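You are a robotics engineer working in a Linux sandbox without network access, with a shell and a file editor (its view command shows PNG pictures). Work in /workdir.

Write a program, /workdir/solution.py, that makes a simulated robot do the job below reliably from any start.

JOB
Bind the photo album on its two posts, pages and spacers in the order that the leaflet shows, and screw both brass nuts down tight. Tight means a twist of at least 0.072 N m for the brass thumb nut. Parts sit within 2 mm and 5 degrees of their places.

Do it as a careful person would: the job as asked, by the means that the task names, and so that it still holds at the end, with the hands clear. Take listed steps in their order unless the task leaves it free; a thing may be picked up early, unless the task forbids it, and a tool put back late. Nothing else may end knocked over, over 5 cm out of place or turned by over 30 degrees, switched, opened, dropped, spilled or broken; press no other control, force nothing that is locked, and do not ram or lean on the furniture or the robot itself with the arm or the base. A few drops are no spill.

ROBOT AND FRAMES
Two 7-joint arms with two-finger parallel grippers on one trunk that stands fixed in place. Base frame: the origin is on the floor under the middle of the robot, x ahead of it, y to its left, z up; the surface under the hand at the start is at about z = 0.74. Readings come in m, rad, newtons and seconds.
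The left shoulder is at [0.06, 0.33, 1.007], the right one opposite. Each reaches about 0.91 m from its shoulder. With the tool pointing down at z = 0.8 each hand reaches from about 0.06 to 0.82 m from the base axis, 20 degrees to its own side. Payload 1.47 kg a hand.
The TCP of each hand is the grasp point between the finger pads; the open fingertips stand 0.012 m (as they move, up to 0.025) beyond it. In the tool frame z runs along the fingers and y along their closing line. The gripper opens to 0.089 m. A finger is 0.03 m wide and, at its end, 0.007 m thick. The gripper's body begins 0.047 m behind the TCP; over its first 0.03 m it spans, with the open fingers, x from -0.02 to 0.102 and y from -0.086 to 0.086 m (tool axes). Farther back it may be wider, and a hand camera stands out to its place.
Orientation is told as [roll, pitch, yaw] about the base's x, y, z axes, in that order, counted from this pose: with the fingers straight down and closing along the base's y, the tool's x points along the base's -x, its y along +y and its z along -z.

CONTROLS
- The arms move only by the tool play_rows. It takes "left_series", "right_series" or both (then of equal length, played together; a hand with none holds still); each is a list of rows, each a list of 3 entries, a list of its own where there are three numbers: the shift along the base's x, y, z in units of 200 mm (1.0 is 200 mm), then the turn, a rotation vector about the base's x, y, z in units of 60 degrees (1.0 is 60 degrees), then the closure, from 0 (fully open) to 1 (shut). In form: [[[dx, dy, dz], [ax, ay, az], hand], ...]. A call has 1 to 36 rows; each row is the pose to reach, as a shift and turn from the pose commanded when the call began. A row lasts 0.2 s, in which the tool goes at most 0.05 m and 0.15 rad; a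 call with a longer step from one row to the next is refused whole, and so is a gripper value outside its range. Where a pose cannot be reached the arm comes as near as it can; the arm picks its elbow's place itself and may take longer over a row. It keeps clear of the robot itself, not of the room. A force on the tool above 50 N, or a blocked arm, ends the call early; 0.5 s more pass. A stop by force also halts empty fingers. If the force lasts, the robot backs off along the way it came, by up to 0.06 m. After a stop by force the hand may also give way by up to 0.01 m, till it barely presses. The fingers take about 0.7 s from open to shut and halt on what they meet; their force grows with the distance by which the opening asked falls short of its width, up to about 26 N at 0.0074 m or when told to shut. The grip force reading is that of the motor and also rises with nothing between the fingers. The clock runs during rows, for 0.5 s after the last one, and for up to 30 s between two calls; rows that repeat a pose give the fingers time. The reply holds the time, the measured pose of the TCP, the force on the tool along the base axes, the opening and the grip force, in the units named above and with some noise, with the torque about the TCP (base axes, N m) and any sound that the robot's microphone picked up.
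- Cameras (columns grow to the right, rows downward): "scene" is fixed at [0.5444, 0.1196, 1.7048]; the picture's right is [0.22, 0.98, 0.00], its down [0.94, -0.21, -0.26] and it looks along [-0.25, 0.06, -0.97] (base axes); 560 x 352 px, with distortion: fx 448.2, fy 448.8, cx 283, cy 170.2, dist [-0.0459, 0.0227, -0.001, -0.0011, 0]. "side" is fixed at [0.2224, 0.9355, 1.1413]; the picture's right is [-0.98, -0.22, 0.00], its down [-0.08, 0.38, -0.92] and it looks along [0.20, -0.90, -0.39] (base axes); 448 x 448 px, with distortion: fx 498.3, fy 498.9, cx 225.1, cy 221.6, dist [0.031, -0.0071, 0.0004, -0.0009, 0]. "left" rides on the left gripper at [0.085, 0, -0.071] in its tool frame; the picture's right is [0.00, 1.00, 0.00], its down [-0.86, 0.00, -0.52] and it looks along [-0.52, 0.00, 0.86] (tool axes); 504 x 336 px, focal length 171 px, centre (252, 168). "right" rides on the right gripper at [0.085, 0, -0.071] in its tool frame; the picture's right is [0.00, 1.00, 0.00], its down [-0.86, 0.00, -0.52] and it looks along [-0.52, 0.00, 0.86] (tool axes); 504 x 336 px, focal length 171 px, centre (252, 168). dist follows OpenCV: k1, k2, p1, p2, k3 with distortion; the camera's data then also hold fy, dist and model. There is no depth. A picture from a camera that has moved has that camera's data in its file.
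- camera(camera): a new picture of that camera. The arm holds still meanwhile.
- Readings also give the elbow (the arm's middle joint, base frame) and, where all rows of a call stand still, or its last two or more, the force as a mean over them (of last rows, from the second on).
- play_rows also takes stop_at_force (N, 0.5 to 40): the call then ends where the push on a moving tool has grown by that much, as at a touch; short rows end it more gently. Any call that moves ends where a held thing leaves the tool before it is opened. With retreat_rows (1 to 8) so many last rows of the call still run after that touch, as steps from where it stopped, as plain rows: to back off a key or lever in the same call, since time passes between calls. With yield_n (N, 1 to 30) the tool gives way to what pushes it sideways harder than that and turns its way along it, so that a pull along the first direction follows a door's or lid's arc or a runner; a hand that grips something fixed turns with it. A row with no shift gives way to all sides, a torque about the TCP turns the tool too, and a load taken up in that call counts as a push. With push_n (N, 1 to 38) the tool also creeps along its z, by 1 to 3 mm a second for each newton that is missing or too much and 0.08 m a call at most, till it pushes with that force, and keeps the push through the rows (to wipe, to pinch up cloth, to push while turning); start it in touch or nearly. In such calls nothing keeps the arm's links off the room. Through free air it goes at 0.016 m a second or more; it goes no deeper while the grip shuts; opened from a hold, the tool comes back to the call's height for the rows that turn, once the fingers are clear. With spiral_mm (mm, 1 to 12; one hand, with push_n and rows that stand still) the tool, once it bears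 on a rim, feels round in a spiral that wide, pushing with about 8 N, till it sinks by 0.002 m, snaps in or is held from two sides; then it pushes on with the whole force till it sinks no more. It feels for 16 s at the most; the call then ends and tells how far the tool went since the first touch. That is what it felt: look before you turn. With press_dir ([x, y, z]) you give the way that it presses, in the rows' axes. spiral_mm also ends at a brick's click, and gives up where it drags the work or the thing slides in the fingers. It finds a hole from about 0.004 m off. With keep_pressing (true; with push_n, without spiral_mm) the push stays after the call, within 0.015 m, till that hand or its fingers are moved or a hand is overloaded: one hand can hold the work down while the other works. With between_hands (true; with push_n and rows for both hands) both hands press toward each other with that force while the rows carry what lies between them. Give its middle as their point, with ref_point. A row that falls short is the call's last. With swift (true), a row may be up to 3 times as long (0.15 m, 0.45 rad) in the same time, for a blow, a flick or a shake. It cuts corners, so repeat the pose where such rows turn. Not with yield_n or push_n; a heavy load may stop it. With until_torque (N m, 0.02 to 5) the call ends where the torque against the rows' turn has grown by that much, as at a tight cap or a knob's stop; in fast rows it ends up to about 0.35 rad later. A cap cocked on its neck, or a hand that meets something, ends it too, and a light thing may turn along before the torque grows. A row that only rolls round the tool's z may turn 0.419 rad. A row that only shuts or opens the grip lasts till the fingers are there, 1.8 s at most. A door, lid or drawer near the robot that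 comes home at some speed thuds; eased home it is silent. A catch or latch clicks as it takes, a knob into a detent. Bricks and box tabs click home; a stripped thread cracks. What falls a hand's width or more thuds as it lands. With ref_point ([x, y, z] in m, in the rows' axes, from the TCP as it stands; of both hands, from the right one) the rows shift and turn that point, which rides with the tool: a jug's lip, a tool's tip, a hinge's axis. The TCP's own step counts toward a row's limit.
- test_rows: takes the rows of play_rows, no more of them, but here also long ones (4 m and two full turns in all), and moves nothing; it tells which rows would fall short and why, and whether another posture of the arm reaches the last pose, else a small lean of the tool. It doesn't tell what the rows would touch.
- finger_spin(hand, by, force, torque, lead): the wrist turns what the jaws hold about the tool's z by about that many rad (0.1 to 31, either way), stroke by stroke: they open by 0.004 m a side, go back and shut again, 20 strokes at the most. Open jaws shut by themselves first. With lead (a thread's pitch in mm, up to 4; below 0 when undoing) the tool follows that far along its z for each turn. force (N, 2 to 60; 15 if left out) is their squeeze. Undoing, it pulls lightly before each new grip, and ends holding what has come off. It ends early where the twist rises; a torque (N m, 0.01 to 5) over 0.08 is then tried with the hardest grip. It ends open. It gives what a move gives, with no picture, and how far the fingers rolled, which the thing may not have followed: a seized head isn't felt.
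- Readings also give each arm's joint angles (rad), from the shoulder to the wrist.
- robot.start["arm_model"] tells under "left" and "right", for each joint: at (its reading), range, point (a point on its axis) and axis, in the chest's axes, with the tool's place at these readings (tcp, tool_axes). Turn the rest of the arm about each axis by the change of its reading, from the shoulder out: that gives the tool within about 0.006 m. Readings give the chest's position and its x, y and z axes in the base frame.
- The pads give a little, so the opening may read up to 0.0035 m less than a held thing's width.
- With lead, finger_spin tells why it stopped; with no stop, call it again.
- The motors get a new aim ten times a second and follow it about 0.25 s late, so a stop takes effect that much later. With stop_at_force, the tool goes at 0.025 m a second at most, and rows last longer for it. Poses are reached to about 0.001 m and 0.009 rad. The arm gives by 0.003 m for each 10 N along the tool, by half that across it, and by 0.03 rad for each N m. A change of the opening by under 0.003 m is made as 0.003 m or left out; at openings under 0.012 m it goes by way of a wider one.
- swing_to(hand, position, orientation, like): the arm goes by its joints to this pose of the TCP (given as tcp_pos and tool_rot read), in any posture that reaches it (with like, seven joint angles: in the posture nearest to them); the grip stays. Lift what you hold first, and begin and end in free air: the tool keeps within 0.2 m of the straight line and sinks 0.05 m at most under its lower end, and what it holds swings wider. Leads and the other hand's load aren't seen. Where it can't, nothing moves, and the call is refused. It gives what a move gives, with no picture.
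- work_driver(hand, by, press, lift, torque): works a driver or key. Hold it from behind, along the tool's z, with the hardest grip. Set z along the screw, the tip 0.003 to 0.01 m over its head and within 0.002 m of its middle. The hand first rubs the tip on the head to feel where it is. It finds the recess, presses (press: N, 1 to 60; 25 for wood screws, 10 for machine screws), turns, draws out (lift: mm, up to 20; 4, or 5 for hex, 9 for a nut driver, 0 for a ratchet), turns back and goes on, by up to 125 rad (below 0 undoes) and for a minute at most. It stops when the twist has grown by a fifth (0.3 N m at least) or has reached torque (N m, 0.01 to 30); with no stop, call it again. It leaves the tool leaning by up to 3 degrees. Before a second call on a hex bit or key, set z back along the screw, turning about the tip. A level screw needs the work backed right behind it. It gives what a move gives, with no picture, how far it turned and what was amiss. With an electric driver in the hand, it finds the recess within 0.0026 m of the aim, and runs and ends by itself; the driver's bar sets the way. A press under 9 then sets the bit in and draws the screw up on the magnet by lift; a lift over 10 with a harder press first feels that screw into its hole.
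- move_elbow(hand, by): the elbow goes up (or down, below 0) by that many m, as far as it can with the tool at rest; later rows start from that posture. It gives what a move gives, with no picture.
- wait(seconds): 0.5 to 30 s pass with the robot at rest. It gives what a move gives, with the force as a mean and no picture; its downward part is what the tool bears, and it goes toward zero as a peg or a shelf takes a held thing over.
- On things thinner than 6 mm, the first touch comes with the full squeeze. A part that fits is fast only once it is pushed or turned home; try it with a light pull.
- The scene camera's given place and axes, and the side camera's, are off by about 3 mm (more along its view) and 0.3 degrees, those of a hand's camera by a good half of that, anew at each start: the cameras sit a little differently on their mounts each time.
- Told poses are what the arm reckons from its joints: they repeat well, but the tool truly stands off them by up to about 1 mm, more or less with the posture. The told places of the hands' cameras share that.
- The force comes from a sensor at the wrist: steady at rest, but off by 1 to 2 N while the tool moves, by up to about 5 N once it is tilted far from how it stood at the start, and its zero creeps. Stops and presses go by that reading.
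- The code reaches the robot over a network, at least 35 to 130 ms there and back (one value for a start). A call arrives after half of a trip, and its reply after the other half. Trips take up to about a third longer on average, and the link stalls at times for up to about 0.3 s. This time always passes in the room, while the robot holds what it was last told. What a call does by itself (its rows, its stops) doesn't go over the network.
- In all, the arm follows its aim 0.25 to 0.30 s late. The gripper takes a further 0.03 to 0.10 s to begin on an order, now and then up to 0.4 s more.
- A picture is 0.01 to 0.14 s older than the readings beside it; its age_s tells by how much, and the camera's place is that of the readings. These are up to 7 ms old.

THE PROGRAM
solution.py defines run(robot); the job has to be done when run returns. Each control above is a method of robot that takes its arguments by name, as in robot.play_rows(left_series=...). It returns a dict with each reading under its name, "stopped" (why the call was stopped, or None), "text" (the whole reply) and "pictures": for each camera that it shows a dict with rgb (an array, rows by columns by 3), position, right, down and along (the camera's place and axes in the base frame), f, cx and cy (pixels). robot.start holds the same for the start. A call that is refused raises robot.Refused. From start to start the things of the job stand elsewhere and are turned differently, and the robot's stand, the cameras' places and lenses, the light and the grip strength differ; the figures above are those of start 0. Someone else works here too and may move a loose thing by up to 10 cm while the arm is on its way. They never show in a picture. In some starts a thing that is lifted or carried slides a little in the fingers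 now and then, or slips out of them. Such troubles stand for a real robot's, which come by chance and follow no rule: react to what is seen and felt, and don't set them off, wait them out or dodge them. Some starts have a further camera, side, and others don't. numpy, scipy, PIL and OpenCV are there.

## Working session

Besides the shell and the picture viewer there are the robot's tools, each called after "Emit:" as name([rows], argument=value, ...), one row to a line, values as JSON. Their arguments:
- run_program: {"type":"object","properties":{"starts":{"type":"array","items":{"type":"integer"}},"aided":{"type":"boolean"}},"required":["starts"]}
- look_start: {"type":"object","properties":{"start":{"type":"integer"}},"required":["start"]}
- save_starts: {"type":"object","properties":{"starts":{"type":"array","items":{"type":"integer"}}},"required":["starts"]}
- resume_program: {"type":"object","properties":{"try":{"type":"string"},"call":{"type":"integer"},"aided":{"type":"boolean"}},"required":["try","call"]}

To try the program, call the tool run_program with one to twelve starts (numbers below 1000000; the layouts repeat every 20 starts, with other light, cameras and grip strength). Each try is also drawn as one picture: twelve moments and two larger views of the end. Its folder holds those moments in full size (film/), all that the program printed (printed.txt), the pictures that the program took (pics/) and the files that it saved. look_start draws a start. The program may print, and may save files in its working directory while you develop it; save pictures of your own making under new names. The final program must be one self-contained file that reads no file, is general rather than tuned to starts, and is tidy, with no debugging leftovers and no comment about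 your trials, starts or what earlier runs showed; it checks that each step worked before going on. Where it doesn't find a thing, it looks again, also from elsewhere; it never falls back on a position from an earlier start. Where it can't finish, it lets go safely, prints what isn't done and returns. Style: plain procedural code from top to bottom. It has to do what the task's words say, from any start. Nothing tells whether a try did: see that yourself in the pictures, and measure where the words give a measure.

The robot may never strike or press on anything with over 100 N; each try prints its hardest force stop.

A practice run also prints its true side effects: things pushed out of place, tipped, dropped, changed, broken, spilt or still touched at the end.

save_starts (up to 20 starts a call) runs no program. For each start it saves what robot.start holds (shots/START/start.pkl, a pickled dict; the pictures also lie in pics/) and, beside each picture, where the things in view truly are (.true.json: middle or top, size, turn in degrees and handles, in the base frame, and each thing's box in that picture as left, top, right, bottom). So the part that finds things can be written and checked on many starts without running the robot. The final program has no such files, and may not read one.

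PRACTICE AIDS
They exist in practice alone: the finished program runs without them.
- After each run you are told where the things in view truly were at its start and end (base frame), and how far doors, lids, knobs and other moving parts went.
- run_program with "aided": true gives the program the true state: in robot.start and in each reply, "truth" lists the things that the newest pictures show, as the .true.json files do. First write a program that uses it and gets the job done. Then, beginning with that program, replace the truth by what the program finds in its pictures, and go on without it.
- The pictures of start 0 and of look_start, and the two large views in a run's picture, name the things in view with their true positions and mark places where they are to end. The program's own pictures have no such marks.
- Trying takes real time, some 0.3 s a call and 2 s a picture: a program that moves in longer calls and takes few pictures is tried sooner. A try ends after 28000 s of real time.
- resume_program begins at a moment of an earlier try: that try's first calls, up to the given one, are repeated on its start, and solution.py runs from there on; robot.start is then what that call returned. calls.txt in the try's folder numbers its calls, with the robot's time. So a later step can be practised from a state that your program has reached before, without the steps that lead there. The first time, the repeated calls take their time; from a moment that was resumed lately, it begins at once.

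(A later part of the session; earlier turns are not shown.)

Emit:
run_program(starts=[42,43,44,45,46,47], aided=true)

```text
start 42: the program ran to its end; ended at 1117 s after 521 calls; force stops 0; side effects: none; picture: runs/041_start42/film.png
truly, at the start (base frame, m): album back middle [0.516, 0.128, 0.76], turned 28.0 degrees; lake page middle [0.553, 0.28, 0.759], turned -90.0 degrees; spacer strip middle [0.58, -0.025, 0.757], turned -90.0 degrees; poppies page middle [0.417, 0.39, 0.759], turned -90.0 degrees; spacer strip middle [0.525, -0.025, 0.757], turned -90.0 degrees; sunset page middle [0.553, 0.39, 0.759], turned -90.0 degrees; spacer strip middle [0.47, -0.025, 0.757], turned -90.0 degrees; daisies page middle [0.417, 0.28, 0.759], turned -90.0 degrees; album cover middle [0.535, -0.14, 0.756], turned -90.0 degrees; brass thumb nut middle [0.621, 0.036, 0.754], turned -89.0 degrees; brass thumb nut middle [0.328, -0.087, 0.746], turned 35.0 degrees; cardboard base middle [0.457, -0.292, 0.745], turned 95.0 degrees; album page board middle [0.49, 0.335, 0.748], turned -90.0 degrees; album cover board middle [0.49, -0.085, 0.748], turned -90.0 degrees
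truly, at the end (base frame, m): album back middle [0.409, 0.155, 0.76], turned -119.0 degrees; lake page middle [0.404, 0.157, 0.749], turned -118.0 degrees; spacer strip middle [0.449, 0.132, 0.75], turned -119.0 degrees; poppies page middle [0.404, 0.157, 0.754], turned -119.0 degrees; spacer strip middle [0.449, 0.132, 0.761], turned -119.0 degrees; sunset page middle [0.404, 0.158, 0.76], turned -119.0 degrees; spacer strip middle [0.45, 0.132, 0.755], turned -120.0 degrees; daisies page middle [0.404, 0.158, 0.765], turned -120.0 degrees; album cover middle [0.409, 0.156, 0.768], turned -120.0 degrees; brass thumb nut middle [0.441, 0.116, 0.778], turned -5.0 degrees; brass thumb nut middle [0.458, 0.148, 0.778], turned -48.0 degrees; cardboard base middle [0.457, -0.292, 0.745], turned 95.0 degrees; album page board middle [0.489, 0.336, 0.748], turned -90.0 degrees; album cover board middle [0.49, -0.085, 0.748], turned -90.0 degrees
A nut: test drop.
A nut: test drop.
The album is bound and both nuts are tight.
clock 1117 cpu 28 pics 109

start 43: the program ran to its end; ended at 1015 s after 479 calls; force stops 0; side effects: none; picture: runs/041_start43/film.png
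truly, at the start (base frame, m): album back middle [0.415, 0.168, 0.76], turned -61.0 degrees; lake page middle [0.453, 0.33, 0.759], turned -90.0 degrees; spacer strip middle [0.494, 0.028, 0.757], turned -88.0 degrees; poppies page middle [0.317, 0.44, 0.759], turned -90.0 degrees; spacer strip middle [0.439, 0.025, 0.757], turned -88.0 degrees; sunset page middle [0.453, 0.44, 0.759], turned -90.0 degrees; spacer strip middle [0.384, 0.023, 0.757], turned -88.0 degrees; daisies page middle [0.317, 0.33, 0.759], turned -90.0 degrees; album cover middle [0.454, -0.089, 0.756], turned -88.0 degrees; brass thumb nut middle [0.299, -0.132, 0.754], turned -87.0 degrees; brass thumb nut middle [0.346, -0.123, 0.754], turned 176.0 degrees; album page board middle [0.39, 0.385, 0.748], turned -90.0 degrees; cardboard base middle [0.39, -0.239, 0.745], turned 90.0 degrees; album cover board middle [0.407, -0.036, 0.748], turned -88.0 degrees; photo album leaflet middle [0.713, 0.217, 0.873], turned -87.0 degrees
truly, at the end (base frame, m): album back middle [0.304, 0.202, 0.76], turned -118.0 degrees; lake page middle [0.3, 0.204, 0.749], turned -118.0 degrees; spacer strip middle [0.346, 0.18, 0.755], turned -118.0 degrees; poppies page middle [0.3, 0.204, 0.754], turned -118.0 degrees; spacer strip middle [0.345, 0.18, 0.75], turned -118.0 degrees; sunset page middle [0.3, 0.204, 0.76], turned -118.0 degrees; spacer strip middle [0.346, 0.18, 0.761], turned -118.0 degrees; daisies page middle [0.3, 0.204, 0.765], turned -118.0 degrees; album cover middle [0.304, 0.202, 0.768], turned -118.0 degrees; brass thumb nut middle [0.337, 0.164, 0.778], turned -162.0 degrees; brass thumb nut middle [0.354, 0.195, 0.778], turned 115.0 degrees; cardboard base middle [0.39, -0.239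, 0.745], turned 90.0 degrees; album page board middle [0.39, 0.385, 0.748], turned -90.0 degrees; album cover board middle [0.407, -0.036, 0.748], turned -88.0 degrees; photo album leaflet middle [0.713, 0.217, 0.873], turned -87.0 degrees
The album: test drop.
A nut: test drop.
A nut: test drop.
The album is bound and both nuts are tight.
clock 1015 cpu 26 pics 106

start 44: the program ran to its end; ended at 1194 s after 609 calls; force stops 0; side effects: none; picture: runs/041_start44/film.png
truly, at the start (base frame, m): album back middle [0.567, 0.129, 0.76], turned -54.0 degrees; lake page middle [0.603, 0.28, 0.759], turned -90.0 degrees; spacer strip middle [0.644, -0.026, 0.757], turned -91.0 degrees; poppies page middle [0.467, 0.39, 0.759], turned -90.0 degrees; spacer strip middle [0.589, -0.026, 0.757], turned -91.0 degrees; sunset page middle [0.603, 0.39, 0.759], turned -90.0 degrees; spacer strip middle [0.534, -0.025, 0.757], turned -91.0 degrees; daisies page middle [0.467, 0.28, 0.759], turned -90.0 degrees; album cover middle [0.598, -0.141, 0.756], turned -91.0 degrees; brass thumb nut middle [0.403, -0.121, 0.747], turned -81.0 degrees; brass thumb nut middle [0.475, -0.07, 0.754], turned -179.0 degrees; cardboard base middle [0.55, -0.3, 0.745], turned 95.0 degrees; album cover board middle [0.554, -0.086, 0.748], turned -91.0 degrees; album page board middle [0.54, 0.335, 0.748], turned -90.0 degrees
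truly, at the end (base frame, m): album back middle [0.467, 0.16, 0.76], turned -112.0 degrees; lake page middle [0.462, 0.162, 0.749], turned -112.0 degrees; spacer strip middle [0.51, 0.143, 0.755], turned -112.0 degrees; poppies page middle [0.462, 0.162, 0.754], turned -112.0 degrees; spacer strip middle [0.51, 0.143, 0.75], turned -112.0 degrees; sunset page middle [0.462, 0.162, 0.76], turned -112.0 degrees; spacer strip middle [0.51, 0.143, 0.761], turned -112.0 degrees; daisies page middle [0.462, 0.163, 0.765], turned -112.0 degrees; album cover middle [0.467, 0.161, 0.768], turned -112.0 degrees; brass thumb nut middle [0.504, 0.126, 0.778], turned -121.0 degrees; brass thumb nut middle [0.518, 0.16, 0.778], turned 104.0 degrees; cardboard base middle [0.55, -0.3, 0.745], turned 95.0 degrees; album page board middle [0.54, 0.336, 0.748], turned -90.0 degrees; album cover board middle [0.554, -0.086, 0.748], turned -91.0 degrees
The album: test drop.
The cover: stopped in row 5 (right hand): the held thing left the tool; the commanded pose is now the measured one.
A nut: test drop.
A nut: test drop.
The album is bound and both nuts are tight.
clock 1194 cpu 32 pics 129

start 45: the program ran to its end; ended at 971 s after 675 calls; force stops 0; side effects: none; picture: runs/041_start45/film.png
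truly, at the start (base frame, m): album back middle [0.45, 0.171, 0.76], turned 42.0 degrees; lake page middle [0.503, 0.33, 0.759], turned -90.0 degrees; spacer strip middle [0.535, 0.023, 0.757], turned -89.0 degrees; poppies page middle [0.367, 0.44, 0.759], turned -90.0 degrees; spacer strip middle [0.48, 0.022, 0.757], turned -89.0 degrees; sunset page middle [0.503, 0.44, 0.759], turned -90.0 degrees; spacer strip middle [0.425, 0.021, 0.757], turned -89.0 degrees; daisies page middle [0.367, 0.33, 0.759], turned -90.0 degrees; album cover middle [0.491, -0.093, 0.756], turned -89.0 degrees; brass thumb nut middle [0.314, 0.024, 0.754], turned -80.0 degrees; brass thumb nut middle [0.361, -0.16, 0.754], turned -138.0 degrees; album page board middle [0.44, 0.385, 0.748], turned -90.0 degrees; cardboard base middle [0.488, -0.25, 0.745], turned 89.0 degrees; album cover board middle [0.446, -0.039, 0.748], turned -89.0 degrees; photo album leaflet middle [0.757, 0.08, 0.873], turned -105.0 degrees
truly, at the end (base frame, m): album back middle [0.364, 0.209, 0.76], turned -109.0 degrees; lake page middle [0.359, 0.21, 0.749], turned -109.0 degrees; spacer strip middle [0.409, 0.193, 0.755], turned -109.0 degrees; poppies page middle [0.36, 0.21, 0.754], turned -109.0 degrees; spacer strip middle [0.409, 0.193, 0.761], turned -110.0 degrees; sunset page middle [0.36, 0.211, 0.759], turned -110.0 degrees; spacer strip middle [0.409, 0.194, 0.75], turned -109.0 degrees; daisies page middle [0.359, 0.211, 0.765], turned -110.0 degrees; album cover middle [0.364, 0.209, 0.768], turned -110.0 degrees; brass thumb nut middle [0.361, -0.019, 0.754], turned -77.0 degrees; brass thumb nut middle [0.398, 0.207, 0.778], turned -162.0 degrees; cardboard base middle [0.488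, -0.25, 0.745], turned 89.0 degrees; album page board middle [0.44, 0.385, 0.748], turned -90.0 degrees; album cover board middle [0.446, -0.039, 0.748], turned -89.0 degrees
The green: stopped in row 6 (left hand): the held thing left the tool; the commanded pose is now the measured one.
A nut: test drop.
A nut: the nut did not go over the post.
A nut: the nut did not go over the post.
A nut: the nut did not go over the post.
A nut: the nut did not go over the post.
Could not screw on the first nut: it could not be screwed on.
Not done: screw on the first nut; screw on the second nut; tighten the first nut; tighten the second nut.
clock 971 cpu 31 pics 129

start 46: the program ran to its end; ended at 1014 s after 492 calls; force stops 0; side effects: none; picture: runs/041_start46/film.png
truly, at the start (base frame, m): album back middle [0.382, 0.179, 0.76], turned -123.0 degrees; lake page middle [0.453, 0.33, 0.759], turned -90.0 degrees; spacer strip middle [0.48, 0.025, 0.757], turned -90.0 degrees; poppies page middle [0.317, 0.44, 0.759], turned -90.0 degrees; spacer strip middle [0.425, 0.025, 0.757], turned -90.0 degrees; sunset page middle [0.453, 0.44, 0.759], turned -90.0 degrees; spacer strip middle [0.37, 0.025, 0.757], turned -90.0 degrees; daisies page middle [0.317, 0.33, 0.759], turned -90.0 degrees; album cover middle [0.435, -0.09, 0.756], turned -90.0 degrees; brass thumb nut middle [0.339, 0.012, 0.754], turned 92.0 degrees; brass thumb nut middle [0.308, -0.039, 0.754], turned -5.0 degrees; cardboard base middle [0.451, -0.241, 0.745], turned 87.0 degrees; album cover board middle [0.39, -0.035, 0.748], turned -90.0 degrees; album page board middle [0.39, 0.385, 0.748], turned -90.0 degrees; photo album leaflet middle [0.712, 0.139, 0.873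], turned -81.0 degrees
truly, at the end (base frame, m): album back middle [0.304, 0.204, 0.76], turned -116.0 degrees; lake page middle [0.3, 0.205, 0.749], turned -116.0 degrees; spacer strip middle [0.347, 0.183, 0.75], turned -116.0 degrees; poppies page middle [0.3, 0.205, 0.754], turned -116.0 degrees; spacer strip middle [0.346, 0.183, 0.755], turned -116.0 degrees; sunset page middle [0.3, 0.206, 0.76], turned -116.0 degrees; spacer strip middle [0.346, 0.184, 0.761], turned -116.0 degrees; daisies page middle [0.3, 0.206, 0.765], turned -116.0 degrees; album cover middle [0.305, 0.204, 0.768], turned -116.0 degrees; brass thumb nut middle [0.339, 0.167, 0.778], turned 53.0 degrees; brass thumb nut middle [0.355, 0.199, 0.778], turned -61.0 degrees; cardboard base middle [0.451, -0.241, 0.745], turned 87.0 degrees; album page board middle [0.39, 0.385, 0.748], turned -90.0 degrees; album cover board middle [0.39, -0.035, 0.748], turned -90.0 degrees
The album: stopped in row 4 (left hand): the held thing left the tool; the commanded pose is now the measured one.
The album: test drop.
The red: it has slid in the fingers.
A nut: test drop.
The album is bound and both nuts are tight.
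clock 1014 cpu 28 pics 112

start 47: the program ran to its end; ended at 1388 s after 764 calls; force stops 0; side effects: none; picture: runs/041_start47/film.png
truly, at the start (base frame, m): album back middle [0.442, 0.12, 0.76], turned -83.0 degrees; lake page middle [0.553, 0.28, 0.759], turned -90.0 degrees; spacer strip middle [0.578, -0.021, 0.757], turned -87.0 degrees; poppies page middle [0.417, 0.39, 0.759], turned -90.0 degrees; spacer strip middle [0.523, -0.024, 0.757], turned -87.0 degrees; sunset page middle [0.553, 0.39, 0.759], turned -90.0 degrees; spacer strip middle [0.468, -0.027, 0.757], turned -87.0 degrees; daisies page middle [0.417, 0.28, 0.759], turned -90.0 degrees; album cover middle [0.539, -0.138, 0.756], turned -87.0 degrees; brass thumb nut middle [0.536, -0.083, 0.754], turned 169.0 degrees; brass thumb nut middle [0.432, -0.174, 0.754], turned -129.0 degrees; cardboard base middle [0.44, -0.296, 0.745], turned 90.0 degrees; album cover board middle [0.491, -0.086, 0.748], turned -87.0 degrees; album page board middle [0.49, 0.335, 0.748], turned -90.0 degrees; photo album leaflet middle [0.776, 0.136, 0.873], turned -89.0 degrees
truly, at the end (base frame, m): album back middle [0.399, 0.135, 0.76], turned -95.0 degrees; lake page middle [0.394, 0.134, 0.749], turned -94.0 degrees; spacer strip middle [0.445, 0.131, 0.75], turned -95.0 degrees; poppies page middle [0.393, 0.133, 0.754], turned -94.0 degrees; spacer strip middle [0.445, 0.13, 0.755], turned -94.0 degrees; sunset page middle [0.393, 0.134, 0.76], turned -94.0 degrees; spacer strip middle [0.445, 0.13, 0.761], turned -94.0 degrees; daisies page middle [0.394, 0.136, 0.765], turned -96.0 degrees; album cover middle [0.398, 0.136, 0.768], turned -96.0 degrees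; brass thumb nut middle [0.447, 0.148, 0.778], turned -15.0 degrees; brass thumb nut middle [0.444, 0.112, 0.778], turned -152.0 degrees; cardboard base middle [0.44, -0.296, 0.745], turned 90.0 degrees; album page board middle [0.465, 0.307, 0.748], turned -88.0 degrees; album cover board middle [0.491, -0.086, 0.748], turned -87.0 degrees
The album: test drop.
The orange: it has slid in the fingers.
The green: the fingers came down on something.
The green: the fingers missed what they were to take.
The cover: stopped in row 9 (right hand): the held thing left the tool; the commanded pose is now the measured one.
The cover: the fingers came down on something.
The cover: stopped in row 12 (left hand): the held thing left the tool; the commanded pose is now the measured one.
A nut: test drop.
A nut: test drop.
The album is bound and both nuts are tight.
clock 1388 cpu 52 pics 169
```

```bash
cd /workdir && grep -nE "DROP|PRINT|capped|nut_lift|probe nut|put_on_post|measure_album|find_album|thud" runs/041_start45/log.txt | cut -c1-220 | sed -n '1,60p'
```

```text
17:11 t16.3 camera look<centre_on<find_part<attempt<locate<refind_album {'camera': 'left'} PIC3
22:14 t22.7 camera look<centre_on<find_part<attempt<locate<refind_album {'camera': 'left'} PIC4
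26:15 t24.2 play_rows move<move<find_part<attempt<locate<refind_album  L p[436.5, 187.5, 820.3] r[0.002, 0.002, -0.843] F[0.4, -0.1, 0.0] T[0.01, 0.07, -0.01] w88.8 g0.1 j3=-0.02 j7=2.66 E[0.4, 0.0, 0.3]
27:16 t24.2 camera look<find_part<attempt<locate<refind_album<place_album {'camera': 'left'} PIC5
43:28 t45.3 play_rows move<move<travel<look_along<measure_album<refind_album  L p[395.8, 195.1, 829.5] r[0.0, -0.003, 2.789] F[0.3, -0.1, -0.1] T[0.02, 0.05, 0.0] w88.8 g0.1 j3=0.02 j7=0.03 E[0.0, 0.0, -0.5]
44:29 t45.3 camera look<look_along<measure_album<refind_album<place_album<set_out {'camera': 'left'} PIC6
45:30 t46.7 play_rows move<move<travel<look_along<measure_album<refind_album  L p[353.5, 210.7, 829.7] r[0.0, -0.002, 2.789] F[0.0, -0.1, 0.3] T[0.02, 0.01, -0.01] w88.8 g0.0 j3=0.02 j7=0.03 E[0.0, 0.2, -0.3]
46:31 t46.7 camera look<look_along<measure_album<refind_album<place_album<set_out {'camera': 'left'} PIC7
48:# measure_album ['left'] -> True
341:# PRINT The green: stopped in row 6 (left hand): the held thing left the tool; the commanded pose is now the measured one.
352:222 t309.8 play_rows move<move<travel<look_along<measure_album<refind_album  L p[399.8, 195.8, 830.5] r[0.004, -0.002, 2.805] F[-0.6, 0.1, 0.5] T[-0.02, -0.08, -0.01] w88.8 g0.1 j3=0.20 j7=0.01 E[0.8, 0.2, 0.5]
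353:223 t309.8 camera look<look_along<measure_album<refind_album<add_part {'camera': 'left'} PIC55
354:224 t311.1 play_rows move<move<travel<look_along<measure_album<refind_album  L p[356.6, 210.7, 830.5] r[0.004, 0.0, 2.805] F[-0.8, -0.1, 0.0] T[0.01, -0.11, 0.0] w88.8 g0.0 j3=0.19 j7=-0.02 E[0.1, 0.2, 0.5]
355:225 t311.1 camera look<look_along<measure_album<refind_album<add_part {'camera': 'left'} PIC56
357:# measure_album ['left'] -> True
474:299 t413.4 play_rows move<move<rise<carry<put_on_post<add_nut  R p[360.8, -160.2, 815.8] r[0.003, -0.004, -3.138] F[0.3, 0.0, -0.2] T[-0.01, 0.06, -0.01] w14.8 g21.0 j3=0.33 j7=0.46 E[-0.3, 0.1, -0.2]
475:300 t415.5 swing_to swing<park<make_room<carry<put_on_post<add_nut  L p[400.2, 499.0, 910.5] r[0.003, -0.002, -3.141] F[-0.9, 0.1, 0.5] T[-0.02, -0.11, 0.0] w88.8 g0.0 j3=-0.01 j7=-0.46
476:301 t419.3 play_rows move<move<carry<put_on_post<add_nut  R p[378.3, 202.3, 815.7] r[-0.002, 0.002, 2.791] F[-0.1, -0.1, -0.3] T[0.0, 0.01, 0.0] w14.8 g20.9 j3=0.40 j7=1.57 E[-0.7, -0.2, -0.3]
477:302 t420.4 play_rows move<move<carry<put_on_post<add_nut  R p[379.3, 201.9, 806.0] r[0.004, -0.005, 2.799] F[0.3, -0.1, -0.5] T[0.0, 0.07, 0.0] w14.8 g20.7 j3=0.39 j7=1.56 E[0.3, -0.6, -0.2]
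478:303 t423.0 play_rows move<move<lower<put_on_post<add_nut {'stop_at_force': 3.0} R p[379.6, 202.6, 798.9] r[0.004, -0.005, 2.798] F[0.0, -0.2, 0.6] T[0.02, 0.02, 0.0] w14.8 g21.2 j3=0.39 j7=1.56 STOP:stopped in row 10
479:304 t424.2 play_rows move<move<rise<carry<put_on_post<add_nut  R p[379.5, 202.7, 817.1] r[0.004, -0.005, 2.798] F[-0.1, 0.1, -0.5] T[-0.02, 0.0, 0.0] w14.8 g21.3 j3=0.40 j7=1.55 E[0.4, 0.4, 0.4]
480:305 t425.3 play_rows move<move<carry<put_on_post<add_nut  R p[379.3, 202.3, 816.6] r[-0.003, 0.002, 2.8] F[0.1, -0.4, -0.6] T[0.06, 0.03, 0.0] w14.8 g21.1 j3=0.39 j7=1.56 E[0.3, -0.2, -0.1]
481:306 t425.3 camera look<put_on_post<add_nut {'camera': 'right'} PIC79
484:307 t426.6 play_rows move<move<put_on_post<add_nut  R p[401.5, 206.0, 813.5] r[-0.003, 0.002, 2.8] F[-0.2, -0.4, -0.5] T[0.06, -0.02, 0.0] w14.8 g20.7 j3=0.38 j7=1.52 E[0.7, -0.0, -0.2]
485:308 t427.9 play_rows set_gap<move<put_on_post<add_nut  R p[401.6, 205.8, 813.3] r[-0.003, 0.002, 2.798] F[0.0, -0.4, -0.3] T[0.05, 0.01, 0.0] w18.4 g0.0 j3=0.38 j7=1.52 E[0.6, -0.2, -0.3]
486:309 t429.3 play_rows set_gap<move<put_on_post<add_nut  R p[401.6, 205.8, 813.3] r[-0.003, 0.002, 2.798] F[-0.1, -0.1, 0.1] T[0.01, -0.01, 0.0] w6.4 g0.1 j3=0.38 j7=1.52 E[0.6, -0.2, -0.3]
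487:# DROP ('put_on_post', 8, ('bare', 'bare')) [-11.5, 11.3, 73.3] yaw 179.9 lean 0.2 ['put_on_post', 'wrapped', 'add_nut']
488:# put_on_post [] FAILED test drop
489:# PRINT A nut: test drop.
494:314 t436.2 play_rows move<move<travel<look_along<measure_album<refind_album  R p[399.4, 193.6, 829.6] r[0.002, -0.002, 2.796] F[0.1, -0.2, -0.2] T[0.02, 0.03, 0.0] w88.4 g0.0 j3=-0.05 j7=1.32 E[0.2, -1.0, -0.4]
495:315 t436.2 camera look<look_along<measure_album<refind_album<nut_lift<add_nut {'camera': 'right'} PIC80
496:316 t437.5 play_rows move<move<travel<look_along<measure_album<refind_album  R p[356.6, 209.9, 829.8] r[0.002, -0.002, 2.798] F[-0.1, -0.1, -0.2] T[0.01, 0.0, 0.0] w88.4 g0.0 j3=-0.04 j7=1.40 E[-0.2, 0.2, -0.2]
497:317 t437.5 camera look<look_along<measure_album<refind_album<nut_lift<add_nut {'camera': 'right'} PIC81
499:# measure_album ['right'] -> True
500:318 t438.9 play_rows move<move<travel<look_along<nut_lift<add_nut  R p[399.7, 195.1, 830.3] r[0.002, -0.002, 2.807] F[-0.3, -0.2, -0.1] T[0.02, -0.02, 0.0] w88.4 g0.1 j3=-0.04 j7=1.31 E[-0.0, 0.4, 0.3]
501:319 t438.9 camera look<look_along<nut_lift<add_nut {'camera': 'right'} PIC82
502:320 t440.3 play_rows move<move<travel<look_along<nut_lift<add_nut  R p[357.1, 209.2, 830.2] r[0.002, -0.001, 2.805] F[0.0, 0.0, -0.2] T[0.0, 0.0, 0.0] w88.4 g0.2 j3=-0.03 j7=1.39 E[-0.1, -0.3, 0.2]
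503:321 t440.3 camera look<look_along<nut_lift<add_nut {'camera': 'right'} PIC83
504:# capped [-1.0, 1.3, 0.4] yaw 0.0 lean 0.0 0.40860215053763443 0.30652216
505:# nut_lift [] -> None
533:340 t469.7 play_rows move<move<rise<carry<put_on_post<add_nut  R p[314.2, 24.4, 817.0] r[0.0, -0.002, 3.14] F[-0.3, -0.3, -0.6] T[0.04, -0.03, -0.01] w14.8 g21.6 j3=0.03 j7=0.95 E[0.4, 0.7, -0.1]
534:341 t472.1 play_rows move<move<carry<put_on_post<add_nut  R p[379.0, 201.5, 816.8] r[0.0, 0.004, 2.814] F[-0.1, -0.1, -0.3] T[0.0, 0.0, -0.01] w14.8 g21.4 j3=0.01 j7=1.36 E[0.0, -0.4, -0.3]
535:342 t473.3 play_rows move<move<carry<put_on_post<add_nut  R p[379.0, 201.9, 807.3] r[-0.002, 0.003, 2.807] F[-0.4, 0.0, -0.2] T[0.0, -0.03, 0.0] w14.8 g21.0 j3=0.01 j7=1.37 E[0.0, -0.0, -0.0]
536:343 t475.8 play_rows move<move<lower<put_on_post<add_nut {'stop_at_force': 3.0} R p[379.3, 202.0, 799.6] r[0.0, 0.002, 2.807] F[0.2, 0.0, 0.7] T[0.0, 0.04, -0.01] w14.8 g21.5 j3=0.01 j7=1.37 STOP:stopped in row 10 (r
537:344 t477.1 play_rows move<move<rise<carry<put_on_post<add_nut  R p[378.7, 202.4, 817.2] r[0.0, 0.003, 2.807] F[-0.1, -0.2, -0.2] T[0.03, -0.01, -0.01] w14.8 g21.3 j3=0.01 j7=1.37 E[-0.3, 0.5, -0.2]
538:345 t478.1 play_rows move<move<carry<put_on_post<add_nut  R p[378.7, 202.3, 817.1] r[0.0, 0.003, 2.807] F[0.1, -0.2, -0.2] T[0.02, 0.02, -0.01] w14.8 g21.1 j3=0.01 j7=1.37 E[-0.3, 0.4, -0.3]
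539:346 t478.1 camera look<put_on_post<add_nut {'camera': 'right'} PIC88
542:347 t479.9 play_rows move<move<put_on_post<add_nut  R p[415.3, 208.5, 812.2] r[0.0, 0.003, 2.805] F[0.0, -0.2, 0.6] T[0.05, 0.02, -0.01] w14.8 g22.0 j3=0.00 j7=1.33 E[0.5, 0.1, -0.2]
543:348 t481.3 play_rows move<move<lower<put_on_post<add_nut {'stop_at_force': 3.0} R p[415.3, 208.5, 812.2] r[0.0, 0.002, 2.806] F[0.2, 0.0, 0.2] T[0.0, 0.05, -0.01] w14.8 g21.3 j3=0.00 j7=1.33 STOP:stopped in row 3 (ri
544:# probe nut (0, 0) -3.8
545:349 t482.4 play_rows move<move<put_on_post<add_nut  R p[413.8, 208.8, 812.4] r[0.0, 0.003, 2.806] F[-0.2, -0.5, 0.1] T[0.06, -0.03, -0.01] w14.8 g21.4 j3=0.00 j7=1.33 E[-0.3, 0.2, 0.0]
546:350 t483.7 play_rows move<move<lower<put_on_post<add_nut {'stop_at_force': 3.0} R p[414.0, 208.8, 812.3] r[0.0, 0.002, 2.806] F[0.1, 0.1, 0.4] T[0.01, 0.03, -0.01] w14.8 g21.9 j3=0.00 j7=1.33 STOP:stopped in row 4 (r
547:# probe nut (-0.8, 0) -3.9
548:351 t484.7 play_rows move<move<put_on_post<add_nut  R p[415.4, 208.4, 812.4] r[0.0, 0.002, 2.805] F[-0.2, -0.3, 0.4] T[0.02, 0.01, 0.0] w14.8 g21.4 j3=0.00 j7=1.33 E[-0.2, 0.3, 0.0]
549:352 t486.0 play_rows move<move<lower<put_on_post<add_nut {'stop_at_force': 3.0} R p[415.4, 208.4, 812.3] r[0.0, 0.002, 2.806] F[-0.3, -0.5, 0.5] T[0.06, -0.01, 0.0] w14.8 g20.7 j3=0.00 j7=1.33 STOP:stopped in row 3 (
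550:# probe nut (0.8, 0) -3.9
551:353 t487.0 play_rows move<move<rise<carry<put_on_post<add_nut  R p[415.4, 208.1, 817.6] r[0.0, 0.004, 2.806] F[0.0, -0.2, -0.3] T[0.02, 0.0, -0.01] w14.8 g20.8 j3=0.00 j7=1.33 E[-0.2, -0.0, 0.2]
552:354 t488.3 play_rows move<move<carry<put_on_post<add_nut  R p[378.9, 201.4, 816.9] r[0.005, -0.002, 2.807] F[-0.3, -0.1, -0.2] T[0.01, -0.04, -0.01] w14.8 g21.1 j3=0.01 j7=1.37 E[0.2, -0.6, -0.5]
553:355 t488.3 camera look<put_on_post<add_nut {'camera': 'right'} PIC89
556:356 t490.0 play_rows move<move<put_on_post<add_nut  R p[415.4, 208.5, 812.5] r[0.003, -0.002, 2.807] F[-0.1, -0.3, -0.2] T[0.03, 0.0, -0.01] w14.8 g21.2 j3=0.00 j7=1.32 E[0.5, 0.1, 0.2]
```

```bash
cd /workdir && grep -nE "DROP|PRINT|STOP|thud|find_board|binding_place|measure_album" runs/041_start47/log.txt | grep -v "row's line" | cut -c1-260 | sed -n '1,60p'
```

```text
3:1 t3.7 swing_to swing<survey<find_boards<set_out  L p[440.3, 320.4, 980.2] r[0.0, 0.3, 3.14] F[-0.2, -0.3, 0.5] T[0.04, -0.02, 0.02] w88.8 g0.0 j3=0.18 j7=-0.08
4:2 t4.9 play_rows set_gap<survey<find_boards<set_out  L p[440.0, 320.3, 979.7] r[0.0, 0.3, 3.138] F[-0.1, -0.3, 0.1] T[0.04, -0.02, 0.02] w88.8 g0.1 j3=0.18 j7=-0.08 E[0.0, 0.3, -0.3]
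5:3 t9.4 swing_to swing<survey<find_boards<set_out  R p[439.7, -119.8, 979.3] r[0.0, 0.297, -3.142] F[0.4, 0.3, 0.0] T[-0.03, 0.04, -0.01] w88.8 g0.1 j3=0.39 j7=0.56
6:4 t10.6 play_rows set_gap<survey<find_boards<set_out  R p[439.9, -119.8, 979.5] r[0.0, 0.297, -3.14] F[0.4, 0.2, -0.2] T[-0.02, 0.03, 0.0] w88.8 g0.0 j3=0.39 j7=0.56 E[-0.1, 0.2, -0.5]
8:5 t10.6 camera look<survey<find_boards<set_out {'camera': 'left'} PIC0
9:6 t10.6 camera look<survey<find_boards<set_out {'camera': 'right'} PIC1
10:7 t10.6 camera look<survey<find_boards<set_out {'camera': 'scene'} PIC2
11:# find_board [] -> [491.0, 334.9, 748.0] yaw 0.1 lean 0.0
12:# find_board [] -> [490.3, -85.9, 748.0] yaw 3.2 lean 0.0
13:# binding_place [] -> [456.7, 141.0, 740.0] yaw -19.9 lean 0.0
35:# DROP ('move_album', 0, ('bare', 'bare')) [-0.5, -0.1, 49.9] yaw -180.0 lean 0.2 ['rise', 'carry', 'move_album']
36:# PRINT The album: test drop.
40:25 t35.4 play_rows move<move<travel<look_along<measure_album<refind_album  L p[479.3, 124.8, 829.7] r[0.0, 0.003, -3.016] F[-0.2, -0.7, 0.2] T[0.1, -0.04, 0.0] w88.8 g0.1 j3=-0.01 j7=0.58 E[0.4, 0.1, -0.3]
41:26 t35.4 camera look<look_along<measure_album<refind_album<place_album<set_out {'camera': 'left'} PIC5
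42:27 t36.6 play_rows move<move<travel<look_along<measure_album<refind_album  L p[434.2, 119.5, 829.9] r[0.002, 0.003, -3.016] F[0.1, -0.2, 0.1] T[0.03, 0.02, 0.0] w88.8 g0.1 j3=0.02 j7=0.64 E[-0.0, 0.4, -0.1]
43:28 t36.6 camera look<look_along<measure_album<refind_album<place_album<set_out {'camera': 'left'} PIC6
45:# measure_album ['left'] -> True
58:40 t54.2 play_rows move<move<travel<look_along<measure_album<refind_album  L p[446.8, 145.0, 829.4] r[0.0, 0.0, 2.793] F[-0.2, -0.2, -0.1] T[0.03, -0.03, 0.0] w88.8 g0.1 j3=0.07 j7=0.10 E[-0.5, 0.6, -0.6]
59:41 t54.2 camera look<look_along<measure_album<refind_album<place_album<set_out {'camera': 'left'} PIC7
60:42 t55.4 play_rows move<move<travel<look_along<measure_album<refind_album  L p[405.1, 159.2, 830.3] r[0.002, 0.002, 2.791] F[0.2, -0.4, -0.1] T[0.05, 0.03, 0.0] w88.8 g0.2 j3=0.08 j7=0.10 E[0.1, -0.5, 0.3]
61:43 t55.4 camera look<look_along<measure_album<refind_album<place_album<set_out {'camera': 'left'} PIC8
63:# measure_album ['left'] -> True
268:# PRINT The orange: it has slid in the fingers.
282:183 t252.6 play_rows move<move<travel<look_along<measure_album<refind_album  L p[447.6, 145.6, 829.9] r[0.0, -0.002, 2.798] F[-0.2, -0.2, -0.1] T[0.04, -0.01, 0.0] w88.4 g0.0 j3=0.12 j7=0.11 E[0.6, 0.2, -0.1]
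283:184 t252.6 camera look<look_along<measure_album<refind_album<add_part {'camera': 'left'} PIC43
284:185 t253.8 play_rows move<move<travel<look_along<measure_album<refind_album  L p[404.6, 160.4, 829.8] r[0.0, 0.0, 2.796] F[-0.1, -0.3, -0.3] T[0.07, 0.01, 0.0] w88.4 g0.1 j3=0.13 j7=0.10 E[-0.1, -0.3, -0.2]
285:186 t253.8 camera look<look_along<measure_album<refind_album<add_part {'camera': 'left'} PIC44
287:# measure_album ['left'] -> True
405:# PRINT The green: the fingers came down on something.
414:268 t357.2 play_rows move<move<travel<look_along<measure_album<refind_album  L p[443.5, 138.3, 829.6] r[0.0, 0.0, 3.087] F[-0.1, 0.0, 0.4] T[0.01, 0.0, 0.0] w88.8 g0.1 j3=0.42 j7=0.45 E[-0.2, 0.4, -0.4]
415:269 t357.2 camera look<look_along<measure_album<refind_album<add_part {'camera': 'left'} PIC66
416:270 t358.5 play_rows move<move<travel<look_along<measure_album<refind_album  L p[399.4, 140.5, 830.2] r[0.002, 0.002, 3.086] F[-0.1, -0.1, 0.0] T[0.03, 0.01, 0.0] w88.8 g0.0 j3=0.45 j7=0.43 E[0.6, 0.2, 0.2]
417:271 t358.5 camera look<look_along<measure_album<refind_album<add_part {'camera': 'left'} PIC67
419:# measure_album ['left'] -> True
451:# PRINT The green: the fingers missed what they were to take.
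549:363 t494.7 play_rows move<move<carry<view_from<thread_on<add_part  R p[472.3, 27.6, 835.3] r[0.006, 0.002, 3.134] F[-0.2, -0.3, 0.0] T[0.05, -0.03, 0.0] w47.2 g0.0 j3=0.08 j7=0.76 STOP:stopped in row 9 (right hand): the held thing left the tool; the comman
551:# PRINT The cover: stopped in row 9 (right hand): the held thing left the tool; the commanded pose is now the measured one.
560:370 t501.4 play_rows move<move<travel<look_along<measure_album<refind_album  R p[443.9, 136.9, 829.6] r[-0.004, -0.002, 3.089] F[0.2, -0.2, -0.1] T[0.04, 0.03, 0.0] w88.8 g0.0 j3=0.11 j7=0.98 E[0.1, -0.8, -0.4]
561:371 t501.4 camera look<look_along<measure_album<refind_album<add_part {'camera': 'right'} PIC86
562:372 t502.6 play_rows move<move<travel<look_along<measure_album<refind_album  R p[399.3, 140.2, 830.1] r[-0.005, 0.0, 3.091] F[0.2, 0.1, -0.1] T[-0.01, 0.03, 0.0] w88.8 g0.0 j3=0.12 j7=1.04 E[0.5, 0.2, 0.1]
563:373 t502.6 camera look<look_along<measure_album<refind_album<add_part {'camera': 'right'} PIC87
565:# measure_album ['right'] -> True
619:# PRINT The cover: the fingers came down on something.
630:420 t566.8 play_rows move<move<travel<look_along<measure_album<refind_album  L p[441.9, 138.0, 830.0] r[0.002, 0.0, 3.091] F[-0.3, -0.1, 0.2] T[0.02, -0.04, 0.0] w88.4 g0.0 j3=-0.04 j7=0.41 E[0.1, 0.1, 0.0]
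631:421 t566.8 camera look<look_along<measure_album<refind_album<add_part {'camera': 'left'} PIC102
632:422 t568.0 play_rows move<move<travel<look_along<measure_album<refind_album  L p[396.8, 140.3, 830.3] r[-0.005, 0.0, 3.091] F[0.2, -0.5, -0.1] T[0.1, 0.04, 0.0] w88.4 g0.1 j3=-0.02 j7=0.47 E[-0.0, 0.1, 0.3]
633:423 t568.0 camera look<look_along<measure_album<refind_album<add_part {'camera': 'left'} PIC103
635:# measure_album ['left'] -> True
670:450 t610.0 play_rows move<move<carry<lay_clear<locate_clear<add_part  L p[557.6, 125.9, 833.4] r[0.0, -0.005, -3.117] F[-0.2, -0.5, 0.0] T[0.09, -0.02, 0.0] w48.4 g0.1 j3=-0.03 j7=0.40 STOP:stopped in row 12 (left hand): the held thing left the tool; the c
671:# PRINT The cover: stopped in row 12 (left hand): the held thing left the tool; the commanded pose is now the measured one.
787:# DROP ('put_on_post', 8, ('bare', 'bare')) [72.0, -179.1, 76.1] yaw -177.4 lean 0.2 ['carry', 'put_on_post', 'wrapped']
789:# PRINT A nut: test drop.
794:536 t719.0 swing_to swing<travel<look_along<measure_album<refind_album<nut_lift  R p[443.6, 137.1, 874.7] r[0.0, 0.004, 3.088] F[0.5, -0.2, 0.2] T[0.04, 0.08, -0.01] w16.4 g0.0 j3=0.01 j7=0.94
795:537 t721.0 play_rows move<move<travel<look_along<measure_album<refind_album  R p[443.1, 138.1, 830.0] r[0.0, 0.004, 3.088] F[0.5, -0.1, 0.2] T[0.03, 0.07, 0.0] w88.8 g0.2 j3=0.01 j7=0.95 E[-0.2, -0.4, 0.0]
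796:538 t721.0 camera look<look_along<measure_album<refind_album<nut_lift<add_nut {'camera': 'right'} PIC127
797:539 t722.2 play_rows move<move<travel<look_along<measure_album<refind_album  R p[398.7, 141.1, 830.0] r[0.002, -0.002, 3.087] F[0.6, 0.1, 0.5] T[0.0, 0.1, 0.0] w88.8 g0.1 j3=0.02 j7=1.01 E[0.3, 0.2, 0.0]
798:540 t722.2 camera look<look_along<measure_album<refind_album<nut_lift<add_nut {'camera': 'right'} PIC128
800:# measure_album ['right'] -> True
951:642 t1031.2 finger_spin spin<run_down<add_nut {'by': 5, 'force': 60, 'lead': 0.8, 'torque': 0.085} R p[450.9, 156.8, 799.3] r[0.0, -0.002, 1.998] F[0.1, -0.4, 0.3] T[0.07, 0.02, -0.01] w22.8 g0.0 j3=-0.12 j7=1.98 STOP:the twist at the wrist rose to the tor
958:646 t1039.9 play_rows move<move<travel<look_along<measure_album<refind_album  R p[441.3, 138.1, 830.1] r[0.002, 0.002, 3.094] F[0.3, -0.2, 0.1] T[0.04, 0.05, 0.0] w88.8 g0.0 j3=0.11 j7=0.98 E[0.2, -0.8, 0.1]
```

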